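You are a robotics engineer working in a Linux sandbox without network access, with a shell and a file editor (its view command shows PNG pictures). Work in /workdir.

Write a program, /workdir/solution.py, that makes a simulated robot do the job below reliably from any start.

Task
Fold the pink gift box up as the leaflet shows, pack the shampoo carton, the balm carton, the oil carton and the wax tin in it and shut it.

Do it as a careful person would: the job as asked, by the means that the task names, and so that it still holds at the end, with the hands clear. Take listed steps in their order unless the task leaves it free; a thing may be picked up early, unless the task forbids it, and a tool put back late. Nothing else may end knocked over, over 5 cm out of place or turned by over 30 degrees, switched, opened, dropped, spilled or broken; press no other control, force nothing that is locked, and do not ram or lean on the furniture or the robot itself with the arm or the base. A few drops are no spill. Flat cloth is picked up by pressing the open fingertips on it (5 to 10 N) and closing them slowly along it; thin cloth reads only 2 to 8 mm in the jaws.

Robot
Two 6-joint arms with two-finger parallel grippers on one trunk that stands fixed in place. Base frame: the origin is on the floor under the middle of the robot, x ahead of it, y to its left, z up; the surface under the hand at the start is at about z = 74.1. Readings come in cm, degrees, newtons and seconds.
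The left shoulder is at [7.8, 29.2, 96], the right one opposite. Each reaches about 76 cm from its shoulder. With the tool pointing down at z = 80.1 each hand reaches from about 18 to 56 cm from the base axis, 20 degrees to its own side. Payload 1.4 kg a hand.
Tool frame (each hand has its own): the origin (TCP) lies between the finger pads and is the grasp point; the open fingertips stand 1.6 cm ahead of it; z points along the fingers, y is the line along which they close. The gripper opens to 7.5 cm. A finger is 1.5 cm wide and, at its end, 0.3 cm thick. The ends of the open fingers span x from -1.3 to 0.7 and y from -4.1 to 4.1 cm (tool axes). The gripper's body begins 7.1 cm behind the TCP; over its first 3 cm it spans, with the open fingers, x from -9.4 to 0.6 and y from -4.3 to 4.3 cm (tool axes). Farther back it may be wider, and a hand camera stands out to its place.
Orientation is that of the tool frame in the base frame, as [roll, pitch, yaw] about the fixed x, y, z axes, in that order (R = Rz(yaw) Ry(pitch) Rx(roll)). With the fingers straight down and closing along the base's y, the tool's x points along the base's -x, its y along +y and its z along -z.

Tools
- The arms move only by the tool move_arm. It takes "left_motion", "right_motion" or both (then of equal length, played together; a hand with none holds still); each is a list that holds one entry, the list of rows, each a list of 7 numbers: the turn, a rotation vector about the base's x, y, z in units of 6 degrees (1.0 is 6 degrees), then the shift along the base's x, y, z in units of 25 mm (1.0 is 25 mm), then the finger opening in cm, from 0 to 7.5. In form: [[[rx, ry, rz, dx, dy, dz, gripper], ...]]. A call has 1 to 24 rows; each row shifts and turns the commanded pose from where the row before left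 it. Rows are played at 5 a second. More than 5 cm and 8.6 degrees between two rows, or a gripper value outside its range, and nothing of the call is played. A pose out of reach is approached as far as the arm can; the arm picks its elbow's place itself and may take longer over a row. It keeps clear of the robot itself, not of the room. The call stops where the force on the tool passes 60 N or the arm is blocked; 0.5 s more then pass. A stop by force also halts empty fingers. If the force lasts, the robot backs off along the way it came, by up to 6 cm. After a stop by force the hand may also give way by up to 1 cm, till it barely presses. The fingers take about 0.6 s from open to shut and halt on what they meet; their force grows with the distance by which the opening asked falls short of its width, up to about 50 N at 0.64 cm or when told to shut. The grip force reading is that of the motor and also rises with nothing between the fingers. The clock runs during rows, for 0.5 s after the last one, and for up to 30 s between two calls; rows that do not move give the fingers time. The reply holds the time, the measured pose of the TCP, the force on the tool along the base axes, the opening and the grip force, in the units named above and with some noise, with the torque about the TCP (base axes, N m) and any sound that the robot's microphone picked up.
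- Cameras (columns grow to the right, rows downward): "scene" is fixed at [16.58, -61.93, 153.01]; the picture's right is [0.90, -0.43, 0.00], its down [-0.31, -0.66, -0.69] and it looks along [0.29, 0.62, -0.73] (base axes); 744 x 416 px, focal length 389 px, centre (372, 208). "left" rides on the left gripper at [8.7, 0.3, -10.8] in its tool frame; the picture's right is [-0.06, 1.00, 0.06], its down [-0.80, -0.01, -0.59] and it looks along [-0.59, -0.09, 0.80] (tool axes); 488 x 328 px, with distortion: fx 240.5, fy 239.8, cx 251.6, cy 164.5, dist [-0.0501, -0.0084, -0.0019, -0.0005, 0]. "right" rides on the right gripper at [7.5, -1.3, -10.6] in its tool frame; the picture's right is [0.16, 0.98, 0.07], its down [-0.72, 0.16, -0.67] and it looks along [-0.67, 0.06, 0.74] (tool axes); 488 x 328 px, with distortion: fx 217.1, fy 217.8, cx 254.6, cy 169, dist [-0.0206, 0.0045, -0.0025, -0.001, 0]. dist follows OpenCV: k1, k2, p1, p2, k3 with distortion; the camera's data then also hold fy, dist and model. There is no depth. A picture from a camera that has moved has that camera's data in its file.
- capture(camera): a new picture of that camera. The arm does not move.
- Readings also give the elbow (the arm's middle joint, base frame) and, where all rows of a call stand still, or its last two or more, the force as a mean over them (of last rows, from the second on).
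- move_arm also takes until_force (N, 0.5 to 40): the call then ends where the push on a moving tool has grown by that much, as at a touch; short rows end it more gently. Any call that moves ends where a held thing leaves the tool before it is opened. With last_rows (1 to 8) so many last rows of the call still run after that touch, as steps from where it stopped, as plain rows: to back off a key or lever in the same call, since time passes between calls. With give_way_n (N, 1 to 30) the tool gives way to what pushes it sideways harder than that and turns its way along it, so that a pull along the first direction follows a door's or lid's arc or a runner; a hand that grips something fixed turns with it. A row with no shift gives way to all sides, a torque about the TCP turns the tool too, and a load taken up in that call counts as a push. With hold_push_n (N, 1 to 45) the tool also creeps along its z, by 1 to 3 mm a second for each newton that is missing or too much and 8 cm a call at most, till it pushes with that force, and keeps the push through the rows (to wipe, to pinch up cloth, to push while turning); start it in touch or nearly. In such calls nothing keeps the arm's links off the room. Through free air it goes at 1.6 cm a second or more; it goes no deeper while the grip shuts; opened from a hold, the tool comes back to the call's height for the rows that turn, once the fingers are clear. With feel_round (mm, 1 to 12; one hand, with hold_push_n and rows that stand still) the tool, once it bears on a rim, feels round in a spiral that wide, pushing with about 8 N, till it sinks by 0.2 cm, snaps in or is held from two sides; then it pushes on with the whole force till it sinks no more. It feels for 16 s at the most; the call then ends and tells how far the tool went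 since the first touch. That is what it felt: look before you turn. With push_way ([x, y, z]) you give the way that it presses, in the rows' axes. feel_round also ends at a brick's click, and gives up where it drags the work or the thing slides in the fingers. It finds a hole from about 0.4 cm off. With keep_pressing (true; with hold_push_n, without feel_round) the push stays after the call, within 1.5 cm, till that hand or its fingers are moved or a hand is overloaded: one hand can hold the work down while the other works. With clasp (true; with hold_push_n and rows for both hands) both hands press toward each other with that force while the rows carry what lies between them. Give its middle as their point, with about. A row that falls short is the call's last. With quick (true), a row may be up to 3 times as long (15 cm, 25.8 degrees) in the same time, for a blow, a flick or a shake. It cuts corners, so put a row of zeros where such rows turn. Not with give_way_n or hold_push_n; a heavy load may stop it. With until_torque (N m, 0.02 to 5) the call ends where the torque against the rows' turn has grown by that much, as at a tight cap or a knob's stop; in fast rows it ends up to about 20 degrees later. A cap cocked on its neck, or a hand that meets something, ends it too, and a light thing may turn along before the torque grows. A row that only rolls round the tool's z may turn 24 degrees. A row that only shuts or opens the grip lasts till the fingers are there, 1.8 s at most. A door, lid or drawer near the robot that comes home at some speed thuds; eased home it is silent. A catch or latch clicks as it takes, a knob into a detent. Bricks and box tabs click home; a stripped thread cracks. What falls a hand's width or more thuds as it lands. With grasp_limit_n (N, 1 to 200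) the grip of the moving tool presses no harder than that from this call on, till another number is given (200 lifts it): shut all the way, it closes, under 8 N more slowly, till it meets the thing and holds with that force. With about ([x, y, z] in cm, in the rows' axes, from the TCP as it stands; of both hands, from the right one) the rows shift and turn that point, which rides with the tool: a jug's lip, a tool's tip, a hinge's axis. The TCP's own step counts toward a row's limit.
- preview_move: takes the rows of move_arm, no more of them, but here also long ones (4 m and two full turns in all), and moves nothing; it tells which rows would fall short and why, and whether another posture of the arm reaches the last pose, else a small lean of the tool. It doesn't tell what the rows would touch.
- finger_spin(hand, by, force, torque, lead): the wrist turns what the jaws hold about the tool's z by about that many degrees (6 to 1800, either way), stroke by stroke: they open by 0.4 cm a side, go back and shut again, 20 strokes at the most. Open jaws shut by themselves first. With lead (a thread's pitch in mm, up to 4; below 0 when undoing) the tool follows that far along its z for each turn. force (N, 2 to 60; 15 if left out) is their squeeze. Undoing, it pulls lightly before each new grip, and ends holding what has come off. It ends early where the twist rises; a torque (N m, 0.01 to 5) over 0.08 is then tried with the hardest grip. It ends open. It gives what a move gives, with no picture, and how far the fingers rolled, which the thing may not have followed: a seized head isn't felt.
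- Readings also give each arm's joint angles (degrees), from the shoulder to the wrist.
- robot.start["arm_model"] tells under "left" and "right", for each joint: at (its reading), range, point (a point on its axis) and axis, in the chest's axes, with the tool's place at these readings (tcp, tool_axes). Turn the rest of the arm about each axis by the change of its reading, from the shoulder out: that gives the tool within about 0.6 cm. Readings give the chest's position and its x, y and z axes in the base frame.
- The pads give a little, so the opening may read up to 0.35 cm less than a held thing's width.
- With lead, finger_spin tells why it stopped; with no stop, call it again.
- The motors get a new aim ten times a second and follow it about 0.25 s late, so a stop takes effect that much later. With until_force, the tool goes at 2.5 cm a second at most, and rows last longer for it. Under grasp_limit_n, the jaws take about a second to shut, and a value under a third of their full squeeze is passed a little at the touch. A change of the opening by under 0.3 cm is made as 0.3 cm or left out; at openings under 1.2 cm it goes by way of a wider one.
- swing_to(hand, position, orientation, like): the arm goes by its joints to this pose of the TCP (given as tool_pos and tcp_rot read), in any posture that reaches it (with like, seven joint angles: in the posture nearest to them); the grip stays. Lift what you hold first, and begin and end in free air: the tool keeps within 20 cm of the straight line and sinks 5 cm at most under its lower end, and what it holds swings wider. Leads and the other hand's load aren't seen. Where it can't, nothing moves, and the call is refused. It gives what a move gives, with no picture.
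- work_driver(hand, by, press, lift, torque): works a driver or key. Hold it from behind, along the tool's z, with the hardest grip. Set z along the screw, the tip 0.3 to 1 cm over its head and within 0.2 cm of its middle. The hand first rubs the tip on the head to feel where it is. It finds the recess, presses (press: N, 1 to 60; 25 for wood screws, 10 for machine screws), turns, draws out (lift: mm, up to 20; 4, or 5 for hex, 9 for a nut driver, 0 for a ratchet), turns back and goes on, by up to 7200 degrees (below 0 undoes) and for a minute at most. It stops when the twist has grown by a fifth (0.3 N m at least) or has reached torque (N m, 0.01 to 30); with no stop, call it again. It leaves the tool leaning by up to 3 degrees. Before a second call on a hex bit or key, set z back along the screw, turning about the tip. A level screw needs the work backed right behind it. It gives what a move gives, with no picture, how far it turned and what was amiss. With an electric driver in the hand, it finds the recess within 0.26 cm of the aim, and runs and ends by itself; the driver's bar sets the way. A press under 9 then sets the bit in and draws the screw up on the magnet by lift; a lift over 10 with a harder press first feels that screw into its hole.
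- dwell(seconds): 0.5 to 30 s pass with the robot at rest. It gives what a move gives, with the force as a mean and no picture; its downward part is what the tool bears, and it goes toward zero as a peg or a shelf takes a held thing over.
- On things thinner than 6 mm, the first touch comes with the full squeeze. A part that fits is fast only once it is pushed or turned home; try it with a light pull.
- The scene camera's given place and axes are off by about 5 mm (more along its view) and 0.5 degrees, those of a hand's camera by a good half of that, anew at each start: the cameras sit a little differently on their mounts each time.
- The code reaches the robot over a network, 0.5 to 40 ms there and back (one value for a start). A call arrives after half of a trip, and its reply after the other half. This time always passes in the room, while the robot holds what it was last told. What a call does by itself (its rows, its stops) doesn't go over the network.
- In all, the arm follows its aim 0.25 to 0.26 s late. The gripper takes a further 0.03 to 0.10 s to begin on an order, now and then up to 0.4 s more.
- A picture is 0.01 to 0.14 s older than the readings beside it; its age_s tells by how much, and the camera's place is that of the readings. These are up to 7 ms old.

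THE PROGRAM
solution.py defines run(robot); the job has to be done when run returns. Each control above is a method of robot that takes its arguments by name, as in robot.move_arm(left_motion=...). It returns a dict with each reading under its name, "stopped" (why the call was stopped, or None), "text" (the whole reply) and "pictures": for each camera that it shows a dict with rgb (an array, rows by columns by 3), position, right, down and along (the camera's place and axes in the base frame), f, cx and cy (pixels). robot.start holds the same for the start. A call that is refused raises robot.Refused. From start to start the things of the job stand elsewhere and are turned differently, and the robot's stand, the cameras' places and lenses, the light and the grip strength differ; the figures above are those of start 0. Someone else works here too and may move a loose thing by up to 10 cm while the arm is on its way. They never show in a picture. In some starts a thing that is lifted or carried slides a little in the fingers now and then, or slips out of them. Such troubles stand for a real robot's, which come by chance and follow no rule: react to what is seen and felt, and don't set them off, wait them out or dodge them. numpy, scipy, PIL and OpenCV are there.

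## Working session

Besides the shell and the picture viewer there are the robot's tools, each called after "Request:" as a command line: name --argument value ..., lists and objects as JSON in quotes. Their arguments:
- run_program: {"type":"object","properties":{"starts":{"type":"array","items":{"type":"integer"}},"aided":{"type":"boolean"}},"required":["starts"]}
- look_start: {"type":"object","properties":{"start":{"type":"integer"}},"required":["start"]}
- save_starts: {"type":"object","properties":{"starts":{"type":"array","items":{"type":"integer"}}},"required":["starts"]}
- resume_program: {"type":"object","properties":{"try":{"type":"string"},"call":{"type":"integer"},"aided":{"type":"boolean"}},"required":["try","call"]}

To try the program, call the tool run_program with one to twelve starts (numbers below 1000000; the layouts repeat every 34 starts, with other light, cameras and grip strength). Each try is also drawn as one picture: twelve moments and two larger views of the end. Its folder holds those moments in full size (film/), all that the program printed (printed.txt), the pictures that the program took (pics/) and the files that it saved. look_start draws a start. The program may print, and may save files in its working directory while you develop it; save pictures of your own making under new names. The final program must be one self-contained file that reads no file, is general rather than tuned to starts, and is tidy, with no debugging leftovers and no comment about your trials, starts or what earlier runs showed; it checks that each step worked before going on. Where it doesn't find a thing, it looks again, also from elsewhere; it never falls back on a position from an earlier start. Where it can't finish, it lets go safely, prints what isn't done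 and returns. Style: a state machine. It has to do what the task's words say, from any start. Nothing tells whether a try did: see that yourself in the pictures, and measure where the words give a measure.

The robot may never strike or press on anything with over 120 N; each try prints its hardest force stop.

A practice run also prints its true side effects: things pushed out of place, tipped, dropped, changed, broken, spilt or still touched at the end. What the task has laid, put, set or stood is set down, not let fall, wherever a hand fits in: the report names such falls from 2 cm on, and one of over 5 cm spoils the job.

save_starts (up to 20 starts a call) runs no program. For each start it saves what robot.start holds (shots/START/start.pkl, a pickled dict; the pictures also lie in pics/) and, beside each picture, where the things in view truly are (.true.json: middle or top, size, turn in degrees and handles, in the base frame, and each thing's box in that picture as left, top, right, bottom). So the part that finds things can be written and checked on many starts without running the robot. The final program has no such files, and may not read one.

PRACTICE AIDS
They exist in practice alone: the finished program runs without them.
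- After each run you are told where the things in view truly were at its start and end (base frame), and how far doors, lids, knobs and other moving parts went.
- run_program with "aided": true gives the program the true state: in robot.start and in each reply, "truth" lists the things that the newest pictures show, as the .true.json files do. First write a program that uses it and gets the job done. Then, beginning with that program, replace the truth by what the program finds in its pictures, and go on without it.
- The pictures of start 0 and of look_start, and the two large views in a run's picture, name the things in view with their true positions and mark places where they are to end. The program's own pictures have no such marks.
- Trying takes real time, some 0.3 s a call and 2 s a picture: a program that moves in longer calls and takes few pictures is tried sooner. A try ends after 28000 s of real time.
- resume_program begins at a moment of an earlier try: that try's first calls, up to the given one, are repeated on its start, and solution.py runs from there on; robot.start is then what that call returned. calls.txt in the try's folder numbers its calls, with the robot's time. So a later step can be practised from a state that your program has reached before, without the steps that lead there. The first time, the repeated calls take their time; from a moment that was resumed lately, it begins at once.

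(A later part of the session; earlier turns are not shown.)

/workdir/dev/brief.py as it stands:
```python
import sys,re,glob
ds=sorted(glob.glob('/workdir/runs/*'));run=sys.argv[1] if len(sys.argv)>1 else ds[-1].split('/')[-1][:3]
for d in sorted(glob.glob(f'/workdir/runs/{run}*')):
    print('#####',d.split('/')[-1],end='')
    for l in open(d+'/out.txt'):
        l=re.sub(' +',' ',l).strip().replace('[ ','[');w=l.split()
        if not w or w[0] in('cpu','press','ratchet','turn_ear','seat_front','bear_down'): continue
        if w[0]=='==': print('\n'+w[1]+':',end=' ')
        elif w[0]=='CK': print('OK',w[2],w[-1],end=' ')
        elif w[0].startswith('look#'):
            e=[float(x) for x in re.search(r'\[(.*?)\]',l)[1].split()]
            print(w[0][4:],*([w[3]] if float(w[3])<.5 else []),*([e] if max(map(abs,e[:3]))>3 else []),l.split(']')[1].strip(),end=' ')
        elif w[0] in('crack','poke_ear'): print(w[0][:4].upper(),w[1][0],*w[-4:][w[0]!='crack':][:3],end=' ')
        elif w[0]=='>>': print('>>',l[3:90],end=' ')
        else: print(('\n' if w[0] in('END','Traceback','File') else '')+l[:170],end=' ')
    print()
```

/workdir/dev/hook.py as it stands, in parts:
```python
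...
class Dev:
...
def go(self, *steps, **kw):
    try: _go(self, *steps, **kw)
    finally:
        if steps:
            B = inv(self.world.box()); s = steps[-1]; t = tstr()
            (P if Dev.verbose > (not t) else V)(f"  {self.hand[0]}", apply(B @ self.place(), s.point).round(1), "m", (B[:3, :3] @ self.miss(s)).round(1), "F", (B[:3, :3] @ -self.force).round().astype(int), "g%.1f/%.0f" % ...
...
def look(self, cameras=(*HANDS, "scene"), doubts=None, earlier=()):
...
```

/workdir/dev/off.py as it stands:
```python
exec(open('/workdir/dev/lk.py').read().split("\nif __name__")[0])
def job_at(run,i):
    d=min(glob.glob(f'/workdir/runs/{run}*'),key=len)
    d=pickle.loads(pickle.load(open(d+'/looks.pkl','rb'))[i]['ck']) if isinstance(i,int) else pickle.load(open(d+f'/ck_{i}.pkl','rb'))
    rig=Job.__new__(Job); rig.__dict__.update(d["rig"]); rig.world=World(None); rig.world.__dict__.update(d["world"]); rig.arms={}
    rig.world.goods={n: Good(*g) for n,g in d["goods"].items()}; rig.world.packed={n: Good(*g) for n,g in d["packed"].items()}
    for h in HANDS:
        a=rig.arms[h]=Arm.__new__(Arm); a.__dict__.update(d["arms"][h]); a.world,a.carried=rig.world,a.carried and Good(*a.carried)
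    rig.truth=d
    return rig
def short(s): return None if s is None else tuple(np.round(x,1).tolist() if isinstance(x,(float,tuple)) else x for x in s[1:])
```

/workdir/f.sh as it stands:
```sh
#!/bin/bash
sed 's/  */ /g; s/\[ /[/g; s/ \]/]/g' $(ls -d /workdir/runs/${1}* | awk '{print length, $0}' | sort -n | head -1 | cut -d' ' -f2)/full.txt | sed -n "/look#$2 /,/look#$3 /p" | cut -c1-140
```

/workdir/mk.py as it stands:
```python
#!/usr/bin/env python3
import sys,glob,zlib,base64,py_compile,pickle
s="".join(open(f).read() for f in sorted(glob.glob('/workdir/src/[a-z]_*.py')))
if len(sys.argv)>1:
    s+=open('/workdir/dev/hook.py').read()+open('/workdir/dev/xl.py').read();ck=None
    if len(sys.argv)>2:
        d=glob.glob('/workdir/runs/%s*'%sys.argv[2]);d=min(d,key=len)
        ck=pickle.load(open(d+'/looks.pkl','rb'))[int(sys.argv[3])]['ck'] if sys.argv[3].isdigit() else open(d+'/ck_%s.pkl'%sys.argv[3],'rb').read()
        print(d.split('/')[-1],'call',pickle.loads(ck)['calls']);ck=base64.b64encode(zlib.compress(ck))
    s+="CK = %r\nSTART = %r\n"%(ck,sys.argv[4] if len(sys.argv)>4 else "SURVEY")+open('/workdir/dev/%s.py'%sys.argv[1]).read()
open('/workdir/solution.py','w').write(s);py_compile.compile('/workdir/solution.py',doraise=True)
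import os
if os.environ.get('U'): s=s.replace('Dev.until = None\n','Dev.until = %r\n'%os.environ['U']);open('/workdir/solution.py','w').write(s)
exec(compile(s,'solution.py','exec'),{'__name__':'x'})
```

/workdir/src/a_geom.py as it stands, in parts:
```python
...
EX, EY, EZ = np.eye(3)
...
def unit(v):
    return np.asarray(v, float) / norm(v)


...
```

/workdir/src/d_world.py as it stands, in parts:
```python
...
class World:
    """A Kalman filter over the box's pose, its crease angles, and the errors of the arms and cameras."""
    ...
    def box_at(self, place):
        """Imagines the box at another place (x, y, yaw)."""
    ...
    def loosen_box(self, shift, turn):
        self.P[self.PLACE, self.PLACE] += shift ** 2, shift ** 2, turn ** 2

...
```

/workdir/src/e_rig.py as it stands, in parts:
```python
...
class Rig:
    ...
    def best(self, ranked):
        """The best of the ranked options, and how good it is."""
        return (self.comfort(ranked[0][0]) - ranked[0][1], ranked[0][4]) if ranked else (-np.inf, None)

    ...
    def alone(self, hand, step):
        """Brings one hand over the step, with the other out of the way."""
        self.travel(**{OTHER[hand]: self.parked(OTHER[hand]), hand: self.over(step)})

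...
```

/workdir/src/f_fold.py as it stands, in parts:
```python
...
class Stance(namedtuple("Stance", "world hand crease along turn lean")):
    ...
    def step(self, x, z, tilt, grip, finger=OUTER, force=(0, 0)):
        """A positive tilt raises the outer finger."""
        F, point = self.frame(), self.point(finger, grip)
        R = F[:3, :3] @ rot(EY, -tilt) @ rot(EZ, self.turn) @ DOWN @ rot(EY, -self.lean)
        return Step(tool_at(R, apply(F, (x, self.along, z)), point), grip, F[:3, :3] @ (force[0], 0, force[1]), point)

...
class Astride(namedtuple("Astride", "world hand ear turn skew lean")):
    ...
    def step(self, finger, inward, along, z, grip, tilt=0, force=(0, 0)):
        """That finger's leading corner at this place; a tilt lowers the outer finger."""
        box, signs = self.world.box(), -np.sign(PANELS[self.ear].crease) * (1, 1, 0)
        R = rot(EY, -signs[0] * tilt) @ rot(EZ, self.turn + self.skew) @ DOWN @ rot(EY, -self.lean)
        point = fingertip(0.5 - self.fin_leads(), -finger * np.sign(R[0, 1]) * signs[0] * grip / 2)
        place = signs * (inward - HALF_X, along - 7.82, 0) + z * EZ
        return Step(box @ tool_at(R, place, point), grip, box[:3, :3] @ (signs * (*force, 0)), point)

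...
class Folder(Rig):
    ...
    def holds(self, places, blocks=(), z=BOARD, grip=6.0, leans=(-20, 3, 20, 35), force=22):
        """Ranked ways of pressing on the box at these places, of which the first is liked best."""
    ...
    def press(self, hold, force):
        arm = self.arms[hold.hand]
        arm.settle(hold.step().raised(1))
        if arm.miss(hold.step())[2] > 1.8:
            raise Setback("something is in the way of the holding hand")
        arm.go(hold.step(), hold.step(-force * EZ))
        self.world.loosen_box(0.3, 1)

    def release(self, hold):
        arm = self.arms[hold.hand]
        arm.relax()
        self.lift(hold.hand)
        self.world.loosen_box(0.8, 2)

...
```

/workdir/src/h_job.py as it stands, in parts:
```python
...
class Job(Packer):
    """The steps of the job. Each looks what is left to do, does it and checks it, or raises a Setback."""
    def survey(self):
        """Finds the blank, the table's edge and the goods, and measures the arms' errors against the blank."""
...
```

```bash
cd /workdir && python3 dev/brief.py; python3 dev/brief.py 079_start1 | head -12
```

```text
##### 080_start0
fold_front: CRAC l 90 12 5.1 #0 0.45 be-:87/92 #1 0.40 be-:87/92 inner:2/5 rim:2/0 front:0/0 #3 inner:0/5 rim:1/0 front:0/0 scoop_front right front 2 90 12 curl_front right front 2 90 12 SETBACK the front wall did not come up curl_front ['fold_front', 'f', 'curl_front'] 
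recover: #4 inner:6/5 rim:6/0 front:-4/0 #5 inner:2/5 rim:2/0 front:0/0 
fold_front: CRAC r 90 12 5.1 #6 0.47  #7 inner:4/8 rim:3/1 front:0/0 #9 inner:3/8 rim:3/1 front:-1/0 scoop_front right front 2 90 12 curl_front right front 2 90 12 #10 inner:35/11 rim:36/58 front:24/23 roll_front right front 2 90 12 SETBACK the front wall did not roll over seat_front ['fold_front', 'f', 'seat_front'] 
recover: #11 inner:22/8 rim:22/30 front:40/44 #12 inner:20/8 rim:19/30 front:44/44 
fold_front: drag [37.2 -8. 2.5] #13 inner:21/8 rim:18/30 #14 inner:21/8 rim:18/30 #15 inner:20/8 rim:19/30 #16 inner:20/8 rim:20/30 front:44/43 scoop_front right front 2 90 12 curl_front right front 2 90 12 SETBACK the front wall did not come up curl_front ['fold_front', 'f', 'curl_front'] 
recover: #17 inner:27/11 rim:23/36 front:34/35 #18 inner:24/11 rim:23/36 front:37/35 
fold_front: #19 inner:24/11 rim:23/36 #20 inner:23/11 rim:26/36 front:36/35 roll_front right front 2 90 4 >> stopped in row 4 (right hand): the held thing left the tool; the commanded pose is now  SETBACK the right arm was stopped play ['fold_front', 'f', 'roll_front'] 
recover: #21 inner:33/14 rim:33/45 front:47/50 fe+:94/89 #22 inner:30/14 rim:33/45 front:49/50 
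fold_front: #23 inner:26/14 rim:33/45 #24 inner:24/14 rim:35/45 front:51/50 roll_front right front 2 90 4 >> stopped in row 3 (right hand): the held thing left the tool; the commanded pose is now  SETBACK the right arm was stopped play ['fold_front', 'f', 'roll_front'] 
recover: #25 inner:38/22 rim:38/51 front:48/52 #26 inner:40/22 rim:38/51 front:51/52 
fold_front: #27 inner:37/22 rim:37/51 #28 inner:36/22 rim:41/51 front:51/52 roll_front right front 2 90 4 >> stopped in row 4 (right hand): the held thing left the tool; the commanded pose is now  SETBACK the right arm was stopped play ['fold_front', 'f', 'roll_front'] 
recover: #29 inner:40/22 rim:39/51 front:48/52 #30 inner:39/22 rim:38/51 front:52/52 
END call 822 t=1269 fe-=90 be-=92 inner=22 rim=51 s-=87 front=52 be+=90 s+=81 fe+=92 box=37.8,-4.8,3,t0 
##### 079_start1
survey: OK c24 box=50.0,-9.0,-7,t0 
fold_side: CRAC r 3 -90 26 #4 s-:0/0 CRAC r 3 -90 26 #6 s-:0/0 CRAC r 3 -90 26 #8 s-:6/10 CRAC r 3 -90 26 #10 s-:14/17 #11 s-:26/24 #12 s-:-9/26 CRAC r 3 -90 26 #13 s-:-9/26 #14 s-:21/26 >> stopped in row 13 (right hand): the force on the tool passed its limit at 65 N (the rea SETBACK the right arm was stopped play ['fold_side', 'crease', 'f'] 
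recover: #15 s-:11/11 #16 s-:12/11 
fold_side: SETBACK the hands have no room for the next step arrange ['fold_side', 'arrange'] 
recover: #17 s-:11/11 #18 s-:13/11 
fold_side: SETBACK the hands have no room for the next step arrange ['fold_side', 'arrange'] 
recover: #19 s-:12/11 #20 s-:12/11 
fold_side: SETBACK the hands have no room for the next step arrange ['fold_side', 'arrange'] 
recover: #21 s-:12/11 #22 s-:13/11 
END call 205 t=266 s-=11 w-=1 box=56.7,-6.4,-7,t0 
##### 079_start10
Exception ignored on flushing sys.stdout:
BrokenPipeError: [Errno 32] Broken pipe
```

```bash
cd /workdir && ./f.sh 080 9 11; echo; ./f.sh 080 20 21; grep "held thing" runs/080_start0/full.txt | head -1
```

```text
 look#9 c596 rs 0.65 [-1.6 1. 0.3 1.] inner:3/8 rim:3/1 front:-1/0
 scoop_front right front 2 90 12
 r [2. -18.5 0.7] m [0. 0.1 0.1] F [1 0 0] g3.0/0 
 r [2. -18.6 0.6] m [0. 0. 0.] F [0 -1 0] g3.0/0 
 r [1.7 -18.9 0.1] m [-0.3 -0.1 0.1] F [2 0 -5] g3.0/0 
 r [1.9 -17.2 1.3] m [-0.1 -0.5 -0.1] F [-1 6 -1] g3.0/3 inner=16 rim=7 front=4
 r [1.9 -16.8 2.4] m [-0.1 -0.5 -0.1] F [-1 4 1] g3.0/2 inner=19 rim=10 front=8
 r [1.9 -16.1 3.5] m [-0.1 -0.3 0.1] F [-2 5 0] g3.0/2 inner=23 rim=13 front=12
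 r [1.9 -15.4 4.3] m [-0.1 -0.3 -0.2] F [-2 5 1] g3.0/1 inner=26 rim=16 front=16
 r [2. -14.2 5.5] m [0. 0.2 0.2] F [0 4 -1] g3.0/1 inner=23 rim=14 front=29
 r [2. -13.2 6.5] m [0. -0.1 0.1] F [-3 2 1] g3.0/2 inner=20 rim=11 front=41
 r [2. -11.9 7.4] m [0. 0. 0.3] F [1 1 2] g3.0/1 inner=18 front=53
 r [2.1 -10.8 8.] m [0.1 -0.3 0.3] F [2 3 0] g3.0/1 front=62
 r [2. -9.3 8.4] m [0. -0. 0.4] F [1 3 0] g3.0/0 rim=9 front=73
 r [2. -7.7 8.4] m [0. 0.2 0.4] F [2 3 0] g3.0/1 front=84
 curl_front right front 2 90 12
 r [2.1 -11.8 3.6] m [0.1 -0.3 0.2] F [0 1 0] g3.0/0 inner=11 rim=4 front=40
 r [2. -11.2 3.1] m [-0. -0.1 0.1] F [1 0 0] g2.6/0 
 r [2. -11.3 3.1] m [0. -0.1 -0.1] F [-1 0 1] g1.5/0 
 r [1.9 -11.2 3.3] m [-0.1 -0. 0.1] F [-2 1 -1] g0.2/30 inner=2 rim=6 front=48
 r [2.2 -11.6 3.1] m [0.2 0.3 0.4] F [0 -2 -5] g0.3/31 inner=4 rim=12 front=41
 r [2.2 -11.8 2.9] m [0.2 0.3 0.5] F [0 -4 -4] g0.3/31 rim=15 front=37
 r [2.2 -11.9 2.6] m [0.2 0.2 0.5] F [-1 -2 -7] g0.3/33 inner=6 rim=18 front=33
 r [2.3 -12.3 2.1] m [0.3 0. 0.3] F [-3 -1 -6] g0.3/33 rim=28 front=24
 r [2.2 -12.6 1.2] m [0.2 -0.1 -0.] F [-1 -3 -6] g0.3/31 rim=40 front=12
 r [2.3 -12.8 0.4] m [0.3 -0.2 -0.] F [-1 -2 -8] g0.4/31 rim=50 front=2
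 r [2.1 -12.7 0.6] m [0.1 -0. 0.5] F [4 3 -19] g0.2/30 inner=8 rim=109 front=0
 r [1.9 -11.4 3.9] m [-0.1 -0.7 0.1] F [5 5 0] g0.2/30 rim=62 front=46
 r [2.2 -11.4 10.7] m [0.2 -0. 0.2] F [-4 -3 -1] g3.5/0 inner=11 rim=58 front=23
 r [2.3 -18.6 11.1] m [0.1 -0.1 -0.] F [-1 -1 0] g2.9/0 
 look#10 c626 rs 0.74 [-1.6 0.9 0.2 1.1] inner:35/11 rim:36/58 front:24/23
 roll_front right front 2 90 12
 r [2. -14.6 9.7] m [0. 0. 0.3] F [0 0 0] g5.5/0 
 r [2. -14.6 5.8] m [0. -0. 0.1] F [0 0 -1] g5.5/0 
 r [2.5 -7.2 6.8] m [0.5 -2. 1.1] F [5 12 -9] g5.5/1 front=44
 r [2.4 -11.4 3.2] m [0.4 -3.1 0.6] F [3 12 -8] g4.7/3 front=42
 r [1.6 -10.1 1.2] m [-0.4 -1.8 -1.2] F [0 3 -1] g4.1/2 front=51
 r [1.3 -9.4 0.7] m [-0.7 -1.1 -1.5] F [0 4 -2] g3.2/2 inner=8 rim=49 front=60
 r [1.4 -9.4 0.9] m [-0.6 -1.1 -1.1] F [-1 7 -5] g3.0/16 inner=10 front=62
 seat_front right front 2 90 12
 r [1.5 -10.7 0.7] m [-0.5 -2.4 -0.2] F [2 4 0] g3.0/4 rim=62 front=58 fe+=89
 r [1.6 -8.4 2.3] m [-0.4 -0.1 1.2] F [0 1 -3] g0.2/30 inner=2 rim=3 front=89
 r [1.5 -9.8 1.9] m [-0.5 -1.5 0.8] F [3 5 -6] g2.5/2 inner=7 rim=25 front=68 s+=82 fe+=98
 r [1.3 -9. 1.7] m [-0.2 -0.5 -0.1] F [4 4 1] g2.5/0 rim=27 front=63 fe+=93
 r [1.8 -10.4 2.1] m [-0.2 -1.5 0.3] F [2 2 -1] g6.8/1 rim=30 front=60 box=41.1,7.4,1,t0
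SETBACK the front wall did not roll over seat_front ['fold_front', 'f', 'seat_front']
 cpu 48
== recover
 l [-3.5 4.5 0.5] m [-0.1 -0.1 0.3] F [1 0 0] g6.0/0 front=50 box=41.2,8.6,2,t0
 r [1.7 -7.3 1.8] m [-0.2 -0.3 -0.2] F [4 2 0] g6.8/0 front=45 box=41.1,8.9,2,t0
 l [-3.1 4.4 0.9] m [0.4 -0.1 0.4] F [0 -1 -1] g7.5/0 s-=82
 r [1.7 -7.3 2.] m [0.1 0. 0.2] F [-1 0 0] g7.5/0 
 r [1.6 -7.4 9.4] m [-0.1 -0.1 -0.1] F [1 -1 -1] g7.5/0 
 l [-2.7 4.3 7.9] m [0.4 -0.1 0.4] F [0 1 1] g7.5/0 
 r [-9.6 -44.1 17.6] m [-0.1 -0.3 0.2] F [-1 0 0] g7.5/0 
 l [-6.6 28.1 17.5] m [0.3 -0.1 0.1] F [0 0 0] g7.5/0 
 look#11 c649 lrs 0.74 [-1.5 1. 0.2 1.3] inner:22/8 rim:22/30 front:40/44

 look#20 c729 rs 0.79 [-1.2 0.6 0.2 1.7] inner:23/11 rim:26/36 front:36/35
 roll_front right front 2 90 4
 r [1.9 -14.5 9.4] m [-0.1 0.1 0.] F [2 0 0] g5.5/0 
 r [2. -14.6 6.6] m [-0. -0. 0.] F [0 0 0] g5.5/0 
 r [2.3 -4.7 6.7] m [0.3 0.5 1.] F [0 1 -1] g5.5/0 inner=14 rim=62 front=82
 r [2.3 -7.9 3.] m [0.3 0.4 0.4] F [0 4 0] g4.7/1 fe-=97 inner=17 rim=64 front=91 fe+=105
 r [2.3 -7.9 3.3] m [0.3 0.4 0.9] F [1 5 -6] g4.1/1 inner=25 rim=68 s+=86
 >> stopped in row 4 (right hand): the held thing left the tool; the commanded pose is now the measured one
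 r [2.2 -8. 2.6] m [0.2 0.3 0.4] F [0 0 -2] g3.2/2 fe-=92 inner=31 rim=92 s-=89 front=89 s+=89 fe+=92
SETBACK the right arm was stopped play ['fold_front', 'f', 'roll_front']
 cpu 41
== recover
 l [-0.4 4.8 0.3] m [-0.2 0.3 -0.2] F [1 -1 -5] g6.0/0 
 r [2.2 -6.4 3.1] m [-0.1 -0. 0.] F [2 1 -2] g3.2/2 
 l [-0.5 4.5 0.4] m [-0.2 -0.3 0.1] F [1 0 -4] g7.5/0 
 r [2.4 -6. 3.1] m [0.2 0.4 0.1] F [0 0 -1] g6.8/0 fe-=90 inner=22 rim=83 front=85 fe+=89
 r [2.7 -6. 9.] m [0.3 0. -0.5] F [0 1 1] g6.8/0 inner=14 rim=46 s-=87 front=53 s+=81
 l [-2.1 5.7 6.] m [-1.6 1.2 -1.5] F [0 0 2] g7.5/0 
 r [-7.6 -30.8 17.2] m [-0.1 0.4 -0.2] F [0 0 0] g6.8/0 front=50
 l [-1.8 40.9 17.3] m [-0.2 0.3 -0.1] F [1 1 1] g7.5/0 
 look#21 c746 lrs 0.81 [-1.2 0.9 0.2 1.5] inner:33/14 rim:33/45 front:47/50 fe+:94/89
  >> stopped in row 4 (right hand): the held thing left the tool; the commanded pose is now the measured one
```

```bash
cd /workdir && ./f.sh 079_start1 2 15 | cut -c1-110; cat dev/plans.py
```

```text
 look#2 c28 lrs 0.90 [-0.5 0. -0.1 -0.3] 
 crack right side- 3 -90 26 4.7
 r [-6.9 -2.9 2.6] m [-0.1 0.1 0.1] F [0 1 0] g7.5/0 
 look#3 c30 r 0.84 [-0.6 0. 0. -0.3] 
 r [-7.1 -2.9 1.1] m [-0.2 0.1 0.] F [-2 -1 0] g7.5/0 
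 r [-6.9 -3.1 1.1] m [-0.1 -0.1 -0.] F [2 0 1] g7.5/0 
 r [-6.9 -2.6 0.9] m [-0.1 0.4 0.6] F [-2 0 -6] g7.5/0 
 r [-7.4 -3. 0.2] m [-0.5 -0. -0.1] F [-4 0 -29] g7.4/0 
 r [-7.4 -3. 0.1] m [-0.6 -0. -0.2] F [1 0 -28] g7.5/0 
 r [-7.5 -3. 0.1] m [-0.7 0. -0.2] F [1 -1 -27] g6.8/12 
 r [-5.3 -3.2 0.6] m [3. -0.2 0.3] F [5 2 -29] g5.3/0 box=52.3,-9.0,-5,t0
 r [-4.9 -3.1 0.6] m [3.4 -0.1 0.3] F [3 1 -28] g6.3/0 box=52.6,-9.0,-5,t0
 r [-5.1 -3. 2.5] m [0.1 0. 0.] F [1 0 1] g7.5/0 box=52.9,-9.0,-5,t0
 r [-5.9 -2.8 3.1] m [0.3 0.2 0.1] F [-1 0 1] g7.5/0 
 look#4 c43 rs 0.85 [-0.6 0. -0. 0.1] s-:0/0
 crack right side- 3 -90 26 4.7
 r [-6.8 -2.9 2.6] m [0. 0.1 0.1] F [0 1 -1] g7.5/0 
 look#5 c45 r 0.85 [-0.6 0. 0. 0.1] 
 r [-6.7 -2.9 0.9] m [0.1 0.1 -0.2] F [0 0 0] g7.5/0 
 r [-6.9 -3.1 0.8] m [-0. -0.1 -0.3] F [0 0 0] g7.5/0 
 r [-7. -3.1 0.7] m [-0.1 -0.1 -0.4] F [0 1 1] g7.5/0 
 r [-6.6 -2.9 0.9] m [0.3 0.1 0.6] F [-3 -1 -7] g7.5/0 
 r [-7. -3.1 0.2] m [-0.2 -0.1 -0.1] F [-7 -2 -25] g7.4/0 
 r [-7.1 -3. 0.1] m [-0.2 -0. -0.2] F [-1 0 -25] g7.5/0 
 r [-7.3 -3.1 0.1] m [-0.4 -0.1 -0.2] F [0 -1 -24] g6.8/14 
 r [-6.1 -3.3 0.6] m [2.3 -0.3 0.3] F [6 -1 -27] g5.4/0 box=54.4,-8.9,-2,t0
 r [-5.7 -3.3 0.6] m [2.6 -0.3 0.3] F [3 0 -27] g6.3/0 box=54.7,-8.9,-2,t0
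 r [-6.2 -3.1 2.8] m [-0.2 -0.1 0.3] F [-2 0 1] g7.5/0 
 r [-6.8 -2.8 3.4] m [0.4 0.2 0.4] F [-2 0 1] g7.5/0 
 look#6 c59 rs 0.85 [-0.6 0. 0. -0.7] s-:0/0
 crack right side- 3 -90 26 4.7
 r [-6.8 -2.8 2.8] m [0. 0.2 0.3] F [1 1 -1] g7.5/0 
 look#7 c61 r 0.86 [-0.6 -0. 0. -0.7] 
 r [-7. -3. 1.1] m [-0.1 0. 0.] F [0 -1 0] g7.5/0 
 r [-6.6 -2.9 1.] m [0.3 0.1 0.7] F [-3 0 -8] g7.5/0 
 r [-7. -3.1 0.3] m [-0.1 -0.1 -0.] F [-9 -3 -26] g7.4/0 
 r [-7. -3.1 0.1] m [-0.1 -0.1 -0.2] F [-5 -1 -27] g7.4/0 
 r [-7. -3.1 0.1] m [-0.1 -0.1 -0.2] F [-1 0 -24] g7.5/0 
 r [-7.2 -3. 0.1] m [-0.3 -0. -0.2] F [-1 -2 -27] g6.9/15 
 r [-7.4 -3.3 0.7] m [0.9 -0.3 0.4] F [9 1 -30] g5.7/7 s-=32 box=55.2,-8.9,-2,t0
 r [-7.1 -3.3 0.6] m [1.2 -0.3 0.3] F [3 -1 -29] g6.2/0 s-=10
 r [-7.5 -3.1 2.] m [-0. -0.1 -0.5] F [0 1 0] g7.5/0 
 r [-7.9 -3.1 3.3] m [0.2 -0.1 0.3] F [-4 -1 1] g7.5/0 
 look#8 c74 rs 0.83 [-0.5 -0. -0. -0.] s-:6/10
 crack right side- 3 -90 26 4.7
 r [-6.9 -3. 2.7] m [-0. -0. 0.2] F [1 0 0] g7.5/0 
 look#9 c76 r 0.85 [-0.5 -0. 0. -0.] 
 r [-6.6 -2.9 1.3] m [0.2 0.1 0.2] F [1 0 1] g7.5/0 
 r [-6.7 -3. 1.1] m [0.1 0. 0.] F [0 1 0] g7.5/0 
 r [-6.8 -2.8 0.9] m [0.1 0.2 0.6] F [0 2 -6] g7.5/0 
 r [-7. -3.2 0.1] m [-0.2 -0.2 -0.2] F [-7 0 -26] g7.4/0 
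 r [-7. -3.2 0.] m [-0.2 -0.2 -0.3] F [-4 0 -27] g7.4/0 box=55.5,-8.9,-2,t0
 r [-7. -3.3 0.1] m [-0.2 -0.3 -0.2] F [0 0 -25] g7.5/0 
 r [-7.1 -3.3 0.1] m [-0.3 -0.3 -0.2] F [0 -1 -26] g6.8/14 
 r [-7.7 -3.3 0.7] m [0.6 -0.3 0.4] F [5 -1 -28] g5.5/7 s-=45
 r [-7.5 -3.3 0.6] m [0.8 -0.3 0.3] F [4 0 -27] g6.3/0 s-=17
 r [-8.1 -2.9 2.6] m [-0.2 0.1 0.1] F [-2 -1 1] g7.5/0 
 r [-8.2 -3. 2.9] m [0.1 -0. -0.1] F [1 1 0] g7.5/0 
 look#10 c90 rs 0.82 [-0.5 -0. -0. 0.2] s-:14/17
 ratchet right side- 3 -90 26 4.7 172
 r [-6.7 -2.9 1.3] m [0.1 0.1 0.2] F [0 0 -1] g7.5/0 
 r [-6.7 -2.9 1.3] m [0.1 0.1 0.2] F [0 -1 -1] g7.5/0 
 r [-6.9 -3. 1.1] m [-0.1 0. -0.] F [-1 0 1] g7.5/0 
 r [-7.1 -3. 0.3] m [-0.3 -0. 0.] F [-6 -1 -24] g7.4/0 
 r [-7.3 -3.1 0.2] m [-0.5 -0.1 -0.] F [1 0 -24] g6.7/6 
 r [-7.5 -3.1 0.5] m [-0.7 -0.1 0.2] F [2 -1 -25] g5.8/10 s-=42
 r [-5.3 -2.2 0.5] m [1.5 0.8 0.2] F [10 4 -28] g4.6/6 s-=47 box=58.5,-8.3,-3,t0
 r [-2.8 -1.1 0.3] m [4. 1.9 0.] F [6 1 -31] g4.2/12 s-=38 box=61.9,-7.2,-2,t0
 r [-2.9 -1.2 0.5] m [3.8 1.8 0.2] F [-2 -2 -20] g7.5/0 s-=24
 r [-7.1 -2.8 2.5] m [0. 0.2 -0.] F [3 1 0] g7.5/0 box=58.4,-8.8,-5,t0
 r [-8.1 -3.2 3.2] m [0.3 -0.2 0.2] F [1 1 0] g7.5/0 
 look#11 c104 rs 0.87 [-0.6 -0. -0. -0.2] s-:26/24
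 ratchet right side- 3 -90 26 4.7 172
 r [-6.5 -3. 1.2] m [0. 0. 0.1] F [0 0 0] g7.5/0 
 r [-6.7 -2.9 0.2] m [-0.2 0.1 -0.1] F [2 0 -26] g7.5/0 
 r [-6.7 -2.9 0.4] m [-0.2 0.1 0.1] F [1 0 -24] g6.8/9 
 r [-6.9 -2.9 0.6] m [-0.4 0.1 0.3] F [2 -1 -25] g5.8/8 s-=47
 r [-5.9 -2. 0.] m [0.6 1. -0.3] F [0 4 -41] g4.2/11 s-=50 box=60.8,-8.1,-4,t0
 r [-6.6 -1.9 0.3] m [-0.1 1.1 0.] F [4 5 -47] g4.1/10 
 r [-6.5 -2.5 0.5] m [-0. 0.5 0.3] F [0 -2 -24] g7.4/0 s-=26
 r [-6.5 -2.6 0.6] m [0.3 0.4 -1.9] F [-2 -1 -5] g7.5/0 
 r [-7.3 -3.1 2.9] m [0.2 -0.1 -0.1] F [1 0 1] g7.5/0 
 look#12 c116 rs 0.71 [-0.5 -0. -0. 0.1] s-:-9/26
 crack right side- 3 -90 26 4.7
 r [-6.8 -2.7 2.7] m [0. 0.3 0.2] F [0 0 0] g7.5/0 
 look#13 c118 r 0.53 [-0.5 -0. -0. 0.] s-:-9/26
 r [-6.9 -3. 0.9] m [-0.1 0. -0.2] F [0 0 1] g7.5/0 
 r [-7. -3. 0.8] m [-0.1 -0. -0.3] F [1 0 1] g7.5/0 
 r [-7. -3.1 0.8] m [-0.1 -0.1 -0.3] F [0 0 0] g7.5/0 
 r [-6.5 -3. 1.] m [0.4 0. 0.7] F [-2 -2 -3] g7.5/0 
 r [-6.8 -3.1 0.2] m [0. -0.1 -0.1] F [-9 -2 -25] g7.4/0 
 r [-6.9 -3.2 0.1] m [-0. -0.2 -0.2] F [-3 -1 -26] g7.4/0 
 r [-7. -3.2 0.] m [-0.2 -0.2 -0.2] F [-1 0 -25] g6.7/3 box=60.2,-8.1,-4,t0
 r [-5.6 -2.9 0.1] m [2.7 0.1 -0.2] F [0 -1 -39] g5.4/8 s-=53 box=62.0,-8.1,-3,t0
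 r [-5.5 -2.9 0.1] m [2.8 0.1 -0.2] F [-1 -1 -39] g6.3/0 s-=26
 r [-7.4 -2.7 0.6] m [-1.5 0.3 -1.9] F [-1 2 -26] g7.4/0 box=60.2,-7.7,-3,t0
 r [-7.4 -2.7 3.] m [-0.1 0.3 -0.] F [-1 1 0] g7.5/0 box=58.2,-7.9,-4,t0
 look#14 c133 rs 0.84 [-0.4 0. -0.1 -0.1] s-:21/26
 ratchet right side- 3 -90 26 4.7 172
 r [-6.2 -2.8 1.6] m [0.5 0.2 0.5] F [0 1 -2] g7.5/0 s-=12
 r [-6.2 -2.7 1.6] m [0.5 0.3 0.5] F [-1 0 -1] g7.5/0 box=58.0,-8.0,-4,t2
 r [-6.4 -2.8 1.6] m [0.2 0.2 0.5] F [-1 -1 -1] g7.5/0 box=57.7,-8.2,-5,t2
 r [-7.4 -3. 0.] m [-0.7 -0. -0.3] F [-5 -2 -25] g7.4/0 s-=0 box=57.2,-8.5,-5,t0
 r [-7.4 -3.1 -0.] m [-0.8 -0.1 -0.3] F [-2 0 -25] g6.5/6 
 r [-6.9 -3.1 0.3] m [-0.3 -0.1 0.] F [0 1 -25] g4.7/0 s-=11
 r [-6.8 -2.5 -0.1] m [-0.2 0.5 -0.4] F [4 6 -49] g3.0/0 
 >> stopped in row 13 (right hand): the force on the tool passed its limit at 65 N (the readings are from afte
 r [-8.5 -1.1 0.9] m [-1.6 1.9 0.5] F [4 2 -4] g2.5/0 box=55.7,-7.3,-7,t0
SETBACK the right arm was stopped play ['fold_side', 'crease', 'f']
 cpu 11
== recover
 l [-29.1 41.3 17.4] m [-0.1 0. -0.] F [0 0 0] g3.0/0 
 r [-9. -0.6 1.1] m [0.3 0.5 -0.3] F [-4 1 -10] g2.2/0 box=55.5,-7.0,-8,t0
 l [-29.3 41.2 17.4] m [-0.2 -0.1 0.1] F [0 0 0] g6.5/0 
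 r [-9.2 0.4 1.9] m [-0.2 1. 0.8] F [3 2 -15] g5.6/0 box=56.9,-6.0,-7,t0
 l [-29.4 41.4 17.5] m [-0.1 0.1 0.1] F [1 0 0] g6.5/0 
 r [-10.7 -0.6 4.4] m [-1.6 -1. -3.1] F [-3 0 1] g5.7/0 box=56.7,-6.4,-7,t0
 r [-24.2 -30. 17.2] m [-0.1 -0.1 -0.2] F [-2 0 1] g5.7/0 
 look#15 c152 lrs 0.89 [-0.4 -0. -0.1 0.3] s-:11/11
exec(open('/workdir/dev/off.py').read())
class R: pass
class Got(Exception): pass
def fresh(i):
    s,T=shot(i);R.start=s;r=Job(R);W=r.world
    W.x,W.P,W.table,W.depth,g=pickle.load(open(f'/workdir/v/w{i}.pkl','rb'));W.goods={n:Good(*v) for n,v in g.items()}
    for n in KINDS:
        if n not in W.goods and n in T: W.goods[n]=Good(n,pose(rot(EZ,T[n]['yaw']),(*T[n]['centre'][:2],W.x[2])),np.array(KINDS[n][1]))
    W.x[4:18]=0
    W.table=W.table@pose(p=(0,apply(inv(W.table)@W.box(),(0,7,0))[1],0))
    return r
def capture(r,f):
    def arrange(*a): raise Got(*a)
    r.arrange=arrange
    try: f()
    except Got as e: return e.args
    finally: del r.arrange
def stages(r):
    W=r.world
    def S(**k):
        for n,a in k.items(): W.expect(n.replace('P','+').replace('M','-').replace('_',' '),a)
    for k in (1,2):
        st=yield 'side%d'%k,capture(r,r.fold_side)
        W.expect(st[0].crease if st else [n for n in SIDES if W.angle(n)<50][0],87)
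    for n in ("front ear+", "back ear+", "front ear-", "back ear-"):
        yield n,capture(r,r.fold_ears); W.expect(n,93)
    yield 'rim',capture(r,r.fold_front)
    S(front=3,rim=6,inner=10); yield 'front',capture(r,r.front_stance)
    S(front=90,rim=80,inner=99,sideP=90,sideM=90); yield 'tabs',capture(r,lambda: r.press_tabs(0))
    yield 'flap0',capture(r,r.raise_back)
    S(flap=12); yield 'back',capture(r,r.raise_back)
    S(back=42,lid=18)
    for n in ('flap','wing+','wing-'):
        yield n,capture(r,r.fold_tucks); W.expect(n,92 if n!='flap' else 50); S(back=3,lid=5)
    yield 'shut',capture(r,r.shut)
```

```bash
cd /workdir && ls dev dev/old runs | head -150 | tr '\n' ' '; grep -l "def drag" -r dev | head; for d in runs/0[3-7]*; do grep -H -m1 -A0 "drag" $d/out.txt 2>/dev/null | cut -c1-80; done | head -20
```

```text
dev: brief.py cam.py ed.py exp_lib.py hook.py kin.py lk.py model.py mont.py off.py old plans.py seq.py t2.py t3.py t4.py t5.py t6.py t7.py t8.py tools.py track0.py ve.py vs.py vs2.py vs3.py vs4.py vs5.py x1.py x2.py xl.py  dev/old: e1.py e10.py e11.py e2.py e3.py e4.py e5.py e6.py e7.py e8.py e9.py src_072 src_074 src_079  runs: 003_start15 004_start15 005_start15 006_start15 007_start15 008_start15 009_start15 010_start15 011_start15 012_start15 013_start15 014_start15 015_start15 016_start15 017_start14 018_start14 019_start14 020_start14 021_start14 022_start14 022_start17 022_start5 023_start14 024_start14 025_start14 026_start14 027_start14 028_start14 029_start14 030_start14 031_start14 032_start14 033_start14 034_start14 035_start14 036_start14 037_start14 038_start14 039_start14 040_start14 041_start14 042_start14 043_start14 044_start14 045_start14 046_start14 047_start14 048_start14 049_start14 050_start14 051_start14 052_start14 053_start14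 054_start14 054_start9 055_start14 056_start14 057_start14 058_start14 059_start14 060_start14 061_start14 062_start14 063_start14 064_start14 065_start14 066_start14 067_start14 068_start14 069_start14 070_start14 071_start14 072_start0 072_start11 072_start2 072_start3 072_start7 072_start9 073_start2 074_start2 075_start2 076_start2 077_start2 078_start2 079_start0 079_start1 079_start10 079_start11 079_start12 079_start4 079_start8 079_start9 080_start0 dev/old/src_074/f_fold.py
dev/old/src_072/f_fold.py
dev/old/src_079/f_fold.py
runs/050_start14/out.txt:  drag [39.2 -4.  -1. ]
runs/051_start14/out.txt:  drag [39.2 -4.  -1. ]
runs/055_start14/out.txt:  drag [39.2 -8.  -1. ]
runs/072_start0/out.txt:  drag [36.5  8.  16.5]
runs/072_start11/out.txt:  drag [38.9  0.   6. ]
runs/072_start2/out.txt:  drag [34.9  0.   2.5]
runs/072_start3/out.txt:  drag [ 48.1 -16.  -20.5]
runs/072_start7/out.txt:  drag [ 33.3 -16.   -7.5]
runs/072_start9/out.txt:  drag [ 44.7 -16.   -6. ]
runs/076_start2/out.txt:  drag [ 35.3  -8.  -11.5]
runs/077_start2/out.txt:  drag [ 35.3  -8.  -11.5]
runs/078_start2/out.txt:  drag [ 35.3  -8.  -11.5]
runs/079_start0/out.txt:  drag [36.5  8.  16.5]
runs/079_start10/out.txt:  drag [ 46.3   0.  -26.5]
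runs/079_start11/out.txt:  drag [38.7  0.   5.5]
runs/079_start12/out.txt:  drag [ 40.4 -16.    8. ]
runs/079_start4/out.txt:  drag [ 35.6 -16.    7.5]
runs/079_start8/out.txt:  drag [46.3 -8.  26.5]
runs/079_start9/out.txt:  drag [ 44.7 -16.   -6. ]
```

```bash
cd /workdir && cat > dev/x3.py <<'EOF'
def main(robot):
    Dev.cheat = False; Dev.verbose = 1; Dev.maxfails = 0; Dev.until = None
    job = Job(robot); job.survey(); W = job.world
    for force, d in ((8, (-5, 0, 0)), (14, (0, 4, 10))):
        hold = job.best(job.holds([(-3, 4), (-6, 4), (-6, 0)], grip=7.0, force=force))[1]
        job.alone(hold.hand, hold.step()); job.press(hold, force)
        arm = job.arms[hold.hand]; here = W.x[World.PLACE]
        for t in (0.25, 0.5, 0.75, 1):
            with W.box_at(here + t * np.array(d)):
                s = hold.step(-force * EZ + 0.4 * force * unit(np.array([*d[:2], 0.])))
            arm.go(s, speed=0.5, rest=1)
        job.release(hold); W.loosen_box(4, 10); W.x[World.PLACE] += 0.6 * np.array(d); job.look()
EOF
./mk.py x3
```

```text
(no output)
```

Request:
run_program --starts '[1,6,16]' --aided true

```text
start 1: the program ran to its end; ended at 71 s after 53 calls; force stops 0; side effects: none; picture: runs/081_start1/film.png
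truly, at the start (base frame, cm): pink gift box middle [50.0, -9.0, 74.9], turned -7.0 degrees; shampoo carton middle [46.9, -35.9, 75.9], turned 14.0 degrees; pink gift box inside top [50.0, -8.9, 75.1], turned -7.0 degrees; balm carton middle [45.9, -46.4, 76.0], turned 150.0 degrees; oil carton middle [56.2, 32.2, 75.9], turned -156.0 degrees; wax tin middle [35.9, 27.6, 76.0], turned -88.0 degrees; pink gift box left front ear middle [37.2, -18.3, 74.9], turned to -0.0 degrees (shut 90.0, open 0.0); pink gift box inner wall middle [48.0, -24.8, 74.9], turned to 0.0 degrees (shut 90.0, open 0.0); pink gift box wall top middle [48.3, -22.1, 74.9], turned to -0.0 degrees (shut 90.0, open 0.0); pink gift box left side middle [38.5, -7.6, 74.9], turned to 0.0 degrees (shut 90.0, open 0.0); pink gift box front wall middle [48.7, -19.5, 74.9], turned to -0.0 degrees (shut 90.0, open 0.0); pink gift box left back ear middle [39.9, 2.8, 74.9], turned to 0.0 degrees (shut 90.0, open 0.0); pink gift box left lid wing middle [42.1, 13.0, 74.9], turned to 0.0 degrees (shut 90.0, open 0.0); pink gift box right front ear middle [60.1, -21.1, 74.9], turned to -0.0 degrees (shut 90.0, open 0.0); pink gift box back wall middle [51.3, 1.4, 74.9], turned to -0.0 degrees (shut 90.0, open 0.0); pink gift box lid middle [52.5, 11.3, 74.9], turned to 0.0 degrees (shut 90.0, open 0.0)
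truly, at the end (base frame, cm): pink gift box middle [44.8, -4.4, 75.0], turned -3.0 degrees; pink gift box inside top [44.8, -4.2, 75.1], turned -3.0 degrees; balm carton middle [45.9, -46.4, 76.0], turned 150.0 degrees; oil carton middle [56.2, 32.2, 75.9], turned -156.0 degrees; wax tin middle [35.9, 27.6, 76.0], turned -88.0 degrees; pink gift box back wall middle [45.4, 6.1, 75.0], turned to 0.0 degrees (shut 90.0, open 0.0); pink gift box left side middle [33.3, -3.7, 75.0], turned to 0.0 degrees (shut 90.0, open 0.0); pink gift box left back ear middle [33.9, 6.7, 75.0], turned to 0.0 degrees (shut 90.0, open 0.0); pink gift box front wall middle [44.1, -14.9, 75.0], turned to 0.0 degrees (shut 90.0, open 0.0); pink gift box right side middle [56.2, -5.1, 75.0], turned to 0.0 degrees (shut 90.0, open 0.0); pink gift box right back ear middle [56.9, 5.3, 75.0], turned to 0.0 degrees (shut 90.0, open 0.0); pink gift box lid middle [46.0, 16.1, 75.0], turned to -0.0 degrees (shut 90.0, open 0.0); pink gift box left front ear middle [32.6, -14.4, 75.0], turned to 0.0 degrees (shut 90.0, open 0.0); pink gift box wall top middle [43.9, -17.6, 75.0], turned to -0.0 degrees (shut 90.0, open 0.0); pink gift box left lid wing middle [35.5, 17.0, 75.0], turned to 0.0 degrees (shut 90.0, open 0.0); pink gift box inner wall middle [43.8, -20.2, 75.0], turned to -0.0 degrees (shut 90.0, open 0.0)
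truly, parts that move: pink gift box left front ear turns from 90 (shut) to 0 (open) degrees: -0 at the start, -0 to -0 on the way, 0 at the end; pink gift box inner wall turns from 90 (shut) to 0 (open) degrees: 0 at the start, 0 to 0 on the way, -0 at the end; pink gift box wall top turns from 90 (shut) to 0 (open) degrees: -0 at the start, -0 to -0 on the way, -0 at the end; pink gift box left side turns from 90 (shut) to 0 (open) degrees: 0 at the start, 0 to 0 on the way, 0 at the end; pink gift box front wall turns from 90 (shut) to 0 (open) degrees: -0 at the start, -0 to 0.1 on the way, 0 at the end; pink gift box left back ear turns from 90 (shut) to 0 (open) degrees: 0 at the start, 0 to 0 on the way, 0 at the end; pink gift box left lid wing turns from 90 (shut) to 0 (open) degrees: 0 at the start, 0 to 0 on the way, 0 at the end; pink gift box right front ear turns from 90 (shut) to 0 (open) degrees: -0 at the start, -0 to -0 on the way, -0 at the end

start 6: the program ran to its end; ended at 59 s after 48 calls; force stops 0; side effects: none; picture: runs/081_start6/film.png
truly, at the start (base frame, cm): pink gift box middle [50.7, 5.0, 74.1], turned 0.0 degrees; shampoo carton middle [42.9, 43.4, 75.0], turned 44.0 degrees; pink gift box inside top [50.7, 5.2, 74.3], turned 0.0 degrees; balm carton middle [38.0, -36.3, 75.1], turned -124.0 degrees; oil carton middle [59.1, -35.0, 75.1], turned 164.0 degrees; wax tin middle [32.5, -5.3, 75.1], turned -33.0 degrees; pink gift box left back ear middle [39.2, 15.5, 74.1], turned to 0.0 degrees (shut 90.0, open 0.0); pink gift box left side middle [39.2, 5.0, 74.1], turned to 0.0 degrees (shut 90.0, open 0.0); pink gift box left lid wing middle [40.2, 25.8, 74.1], turned to 0.0 degrees (shut 90.0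, open 0.0); pink gift box back wall middle [50.7, 15.6, 74.1], turned to -0.0 degrees (shut 90.0, open 0.0); pink gift box left front ear middle [39.2, -5.7, 74.1], turned to -0.0 degrees (shut 90.0, open 0.0); pink gift box lid middle [50.7, 25.6, 74.1], turned to 0.0 degrees (shut 90.0, open 0.0); pink gift box inner wall middle [50.7, -10.8, 74.1], turned to 0.0 degrees (shut 90.0, open 0.0); pink gift box front wall middle [50.7, -5.5, 74.1], turned to -0.0 degrees (shut 90.0, open 0.0); pink gift box wall top middle [50.7, -8.2, 74.1], turned to -0.0 degrees (shut 90.0, open 0.0); pink gift box lid flap middle [50.6, 35.1, 74.1], turned to 0.0 degrees (shut 90.0, open 0.0)
truly, at the end (base frame, cm): pink gift box middle [46.6, 6.7, 74.1], turned 1.0 degrees; shampoo carton middle [42.8, 43.6, 75.0], turned 42.0 degrees; pink gift box inside top [46.6, 6.9, 74.3], turned 1.0 degrees; balm carton middle [38.0, -36.3, 75.1], turned -124.0 degrees; oil carton middle [59.1, -35.0, 75.1], turned 164.0 degrees; wax tin middle [30.3, -5.3, 75.1], turned -32.0 degrees; pink gift box back wall middle [46.3, 17.3, 74.1], turned to -0.0 degrees (shut 90.0, open 0.0); pink gift box left back ear middle [34.8, 17.0, 74.1], turned to 0.0 degrees (shut 90.0, open 0.0); pink gift box left side middle [35.0, 6.5, 74.1], turned to 0.0 degrees (shut 90.0, open 0.0); pink gift box lid middle [46.1, 27.3, 74.1], turned to 0.0 degrees (shut 90.0, open 0.0); pink gift box right back ear middle [57.8, 17.5, 74.1], turned to 0.0 degrees (shut 90.0, open 0.0); pink gift box right side middle [58.1, 7.0, 74.1], turned to 0.0 degrees (shut 90.0, open 0.0); pink gift box left lid wing middle [35.6, 27.3, 74.1], turned to 0.0 degrees (shut 90.0, open 0.0); pink gift box front wall middle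 [46.8, -3.8, 74.1], turned to 0.0 degrees (shut 90.0, open 0.0); pink gift box left front ear middle [35.3, -4.2, 74.1], turned to 0.0 degrees (shut 90.0, open 0.0); pink gift box wall top middle [46.8, -6.5, 74.1], turned to -0.0 degrees (shut 90.0, open 0.0)
truly, parts that move: pink gift box left back ear turns from 90 (shut) to 0 (open) degrees: 0 at the start, 0 to 0 on the way, 0 at the end; pink gift box left side turns from 90 (shut) to 0 (open) degrees: 0 at the start, 0 to 0 on the way, 0 at the end; pink gift box left lid wing turns from 90 (shut) to 0 (open) degrees: 0 at the start, 0 to 0 on the way, 0 at the end; pink gift box back wall turns from 90 (shut) to 0 (open) degrees: -0 at the start, -0 to -0 on the way, -0 at the end; pink gift box left front ear turns from 90 (shut) to 0 (open) degrees: -0 at the start, -0 to -0 on the way, 0 at the end; pink gift box lid turns from 90 (shut) to 0 (open) degrees: 0 at the start, 0 to 0 on the way, 0 at the end; pink gift box inner wall turns from 90 (shut) to 0 (open) degrees: 0 at the start, 0 to 0 on the way, 0 at the end; pink gift box front wall turns from 90 (shut) to 0 (open) degrees: -0 at the start, -0 to -0 on the way, 0 at the end

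start 16: the program ran to its end; ended at 70 s after 52 calls; force stops 0; side effects: none; picture: runs/081_start16/film.png
truly, at the start (base frame, cm): pink gift box middle [52.4, -5.9, 74.6], turned 18.0 degrees; shampoo carton middle [46.8, -35.2, 75.6], turned 17.0 degrees; pink gift box inside top [52.4, -5.8, 74.7], turned 18.0 degrees; balm carton middle [53.8, -45.6, 75.6], turned -113.0 degrees; oil carton middle [38.8, 28.0, 75.5], turned -119.0 degrees; wax tin middle [40.5, 41.3, 75.5], turned 147.0 degrees; pink gift box left lid wing middle [36.1, 10.8, 74.6], turned to 0.0 degrees (shut 90.0, open 0.0); pink gift box left front ear middle [44.7, -19.6, 74.6], turned to -0.0 degrees (shut 90.0, open 0.0); pink gift box left side middle [41.5, -9.4, 74.6], turned to 0.0 degrees (shut 90.0, open 0.0); pink gift box left back ear middle [38.3, 0.6, 74.6], turned to 0.0 degrees (shut 90.0, open 0.0); pink gift box lid middle [46.2, 13.6, 74.6], turned to 0.0 degrees (shut 90.0, open 0.0); pink gift box lid flap middle [43.3, 22.7, 74.6], turned to 0.0 degrees (shut 90.0, open 0.0); pink gift box back wall middle [49.3, 4.1, 74.6], turned to -0.0 degrees (shut 90.0, open 0.0); pink gift box front wall middle [55.6, -16.0, 74.6], turned to -0.0 degrees (shut 90.0, open 0.0); pink gift box wall top middle [56.4, -18.5, 74.6], turned to -0.0 degrees (shut 90.0, open 0.0); pink gift box inner wall middle [57.2, -21.0, 74.6], turned to 0.0 degrees (shut 90.0, open 0.0)
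truly, at the end (base frame, cm): pink gift box middle [47.4, -1.5, 74.6], turned 20.0 degrees; pink gift box inside top [47.3, -1.4, 74.8], turned 20.0 degrees; balm carton middle [53.8, -45.6, 75.6], turned -113.0 degrees; oil carton middle [37.4, 30.8, 75.5], turned -155.0 degrees; wax tin middle [40.5, 41.3, 75.5], turned 147.0 degrees; pink gift box back wall middle [43.7, 8.3, 74.6], turned to 0.0 degrees (shut 90.0, open 0.0); pink gift box left side middle [36.6, -5.5, 74.6], turned to 0.1 degrees (shut 90.0, open 0.0); pink gift box left back ear middle [32.9, 4.3, 74.6], turned to 0.0 degrees (shut 90.0, open 0.0); pink gift box right side middle [58.2, 2.5, 74.6], turned to 0.0 degrees (shut 90.0, open 0.0); pink gift box front wall middle [51.1, -11.4, 74.6], turned to 0.0 degrees (shut 90.0, open 0.0); pink gift box right back ear middle [54.5, 12.3, 74.6], turned to 0.0 degrees (shut 90.0, open 0.0); pink gift box lid middle [40.2, 17.7, 74.6], turned to -0.0 degrees (shut 90.0, open 0.0); pink gift box left front ear middle [40.4, -15.6, 74.6], turned to 0.0 degrees (shut 90.0, open 0.0); pink gift box left lid wing middle [30.2, 14.3, 74.6], turned to 0.0 degrees (shut 90.0, open 0.0); pink gift box wall top middle [52.0, -13.9, 74.6], turned to 0.0 degrees (shut 90.0, open 0.0); pink gift box lid flap middle [36.9, 26.7, 74.6], turned to 0.0 degrees (shut 90.0, open 0.0)
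truly, parts that move: pink gift box left lid wing turns from 90 (shut) to 0 (open) degrees: 0 at the start, 0 to 0 on the way, 0 at the end; pink gift box left front ear turns from 90 (shut) to 0 (open) degrees: -0 at the start, -0 to -0 on the way, 0 at the end; pink gift box left side turns from 90 (shut) to 0 (open) degrees: 0 at the start, 0 to 0.1 on the way, 0.1 at the end; pink gift box left back ear turns from 90 (shut) to 0 (open) degrees: 0 at the start, 0 to 0 on the way, 0 at the end; pink gift box lid turns from 90 (shut) to 0 (open) degrees: 0 at the start, 0 to 0 on the way, -0 at the end; pink gift box lid flap turns from 90 (shut) to 0 (open) degrees: 0 at the start, 0 to 0 on the way, 0 at the end; pink gift box back wall turns from 90 (shut) to 0 (open) degrees: -0 at the start, -0 to -0 on the way, 0 at the end; pink gift box front wall turns from 90 (shut) to 0 (open) degrees: -0 at the start, -0 to -0 on the way, 0 at the end
```

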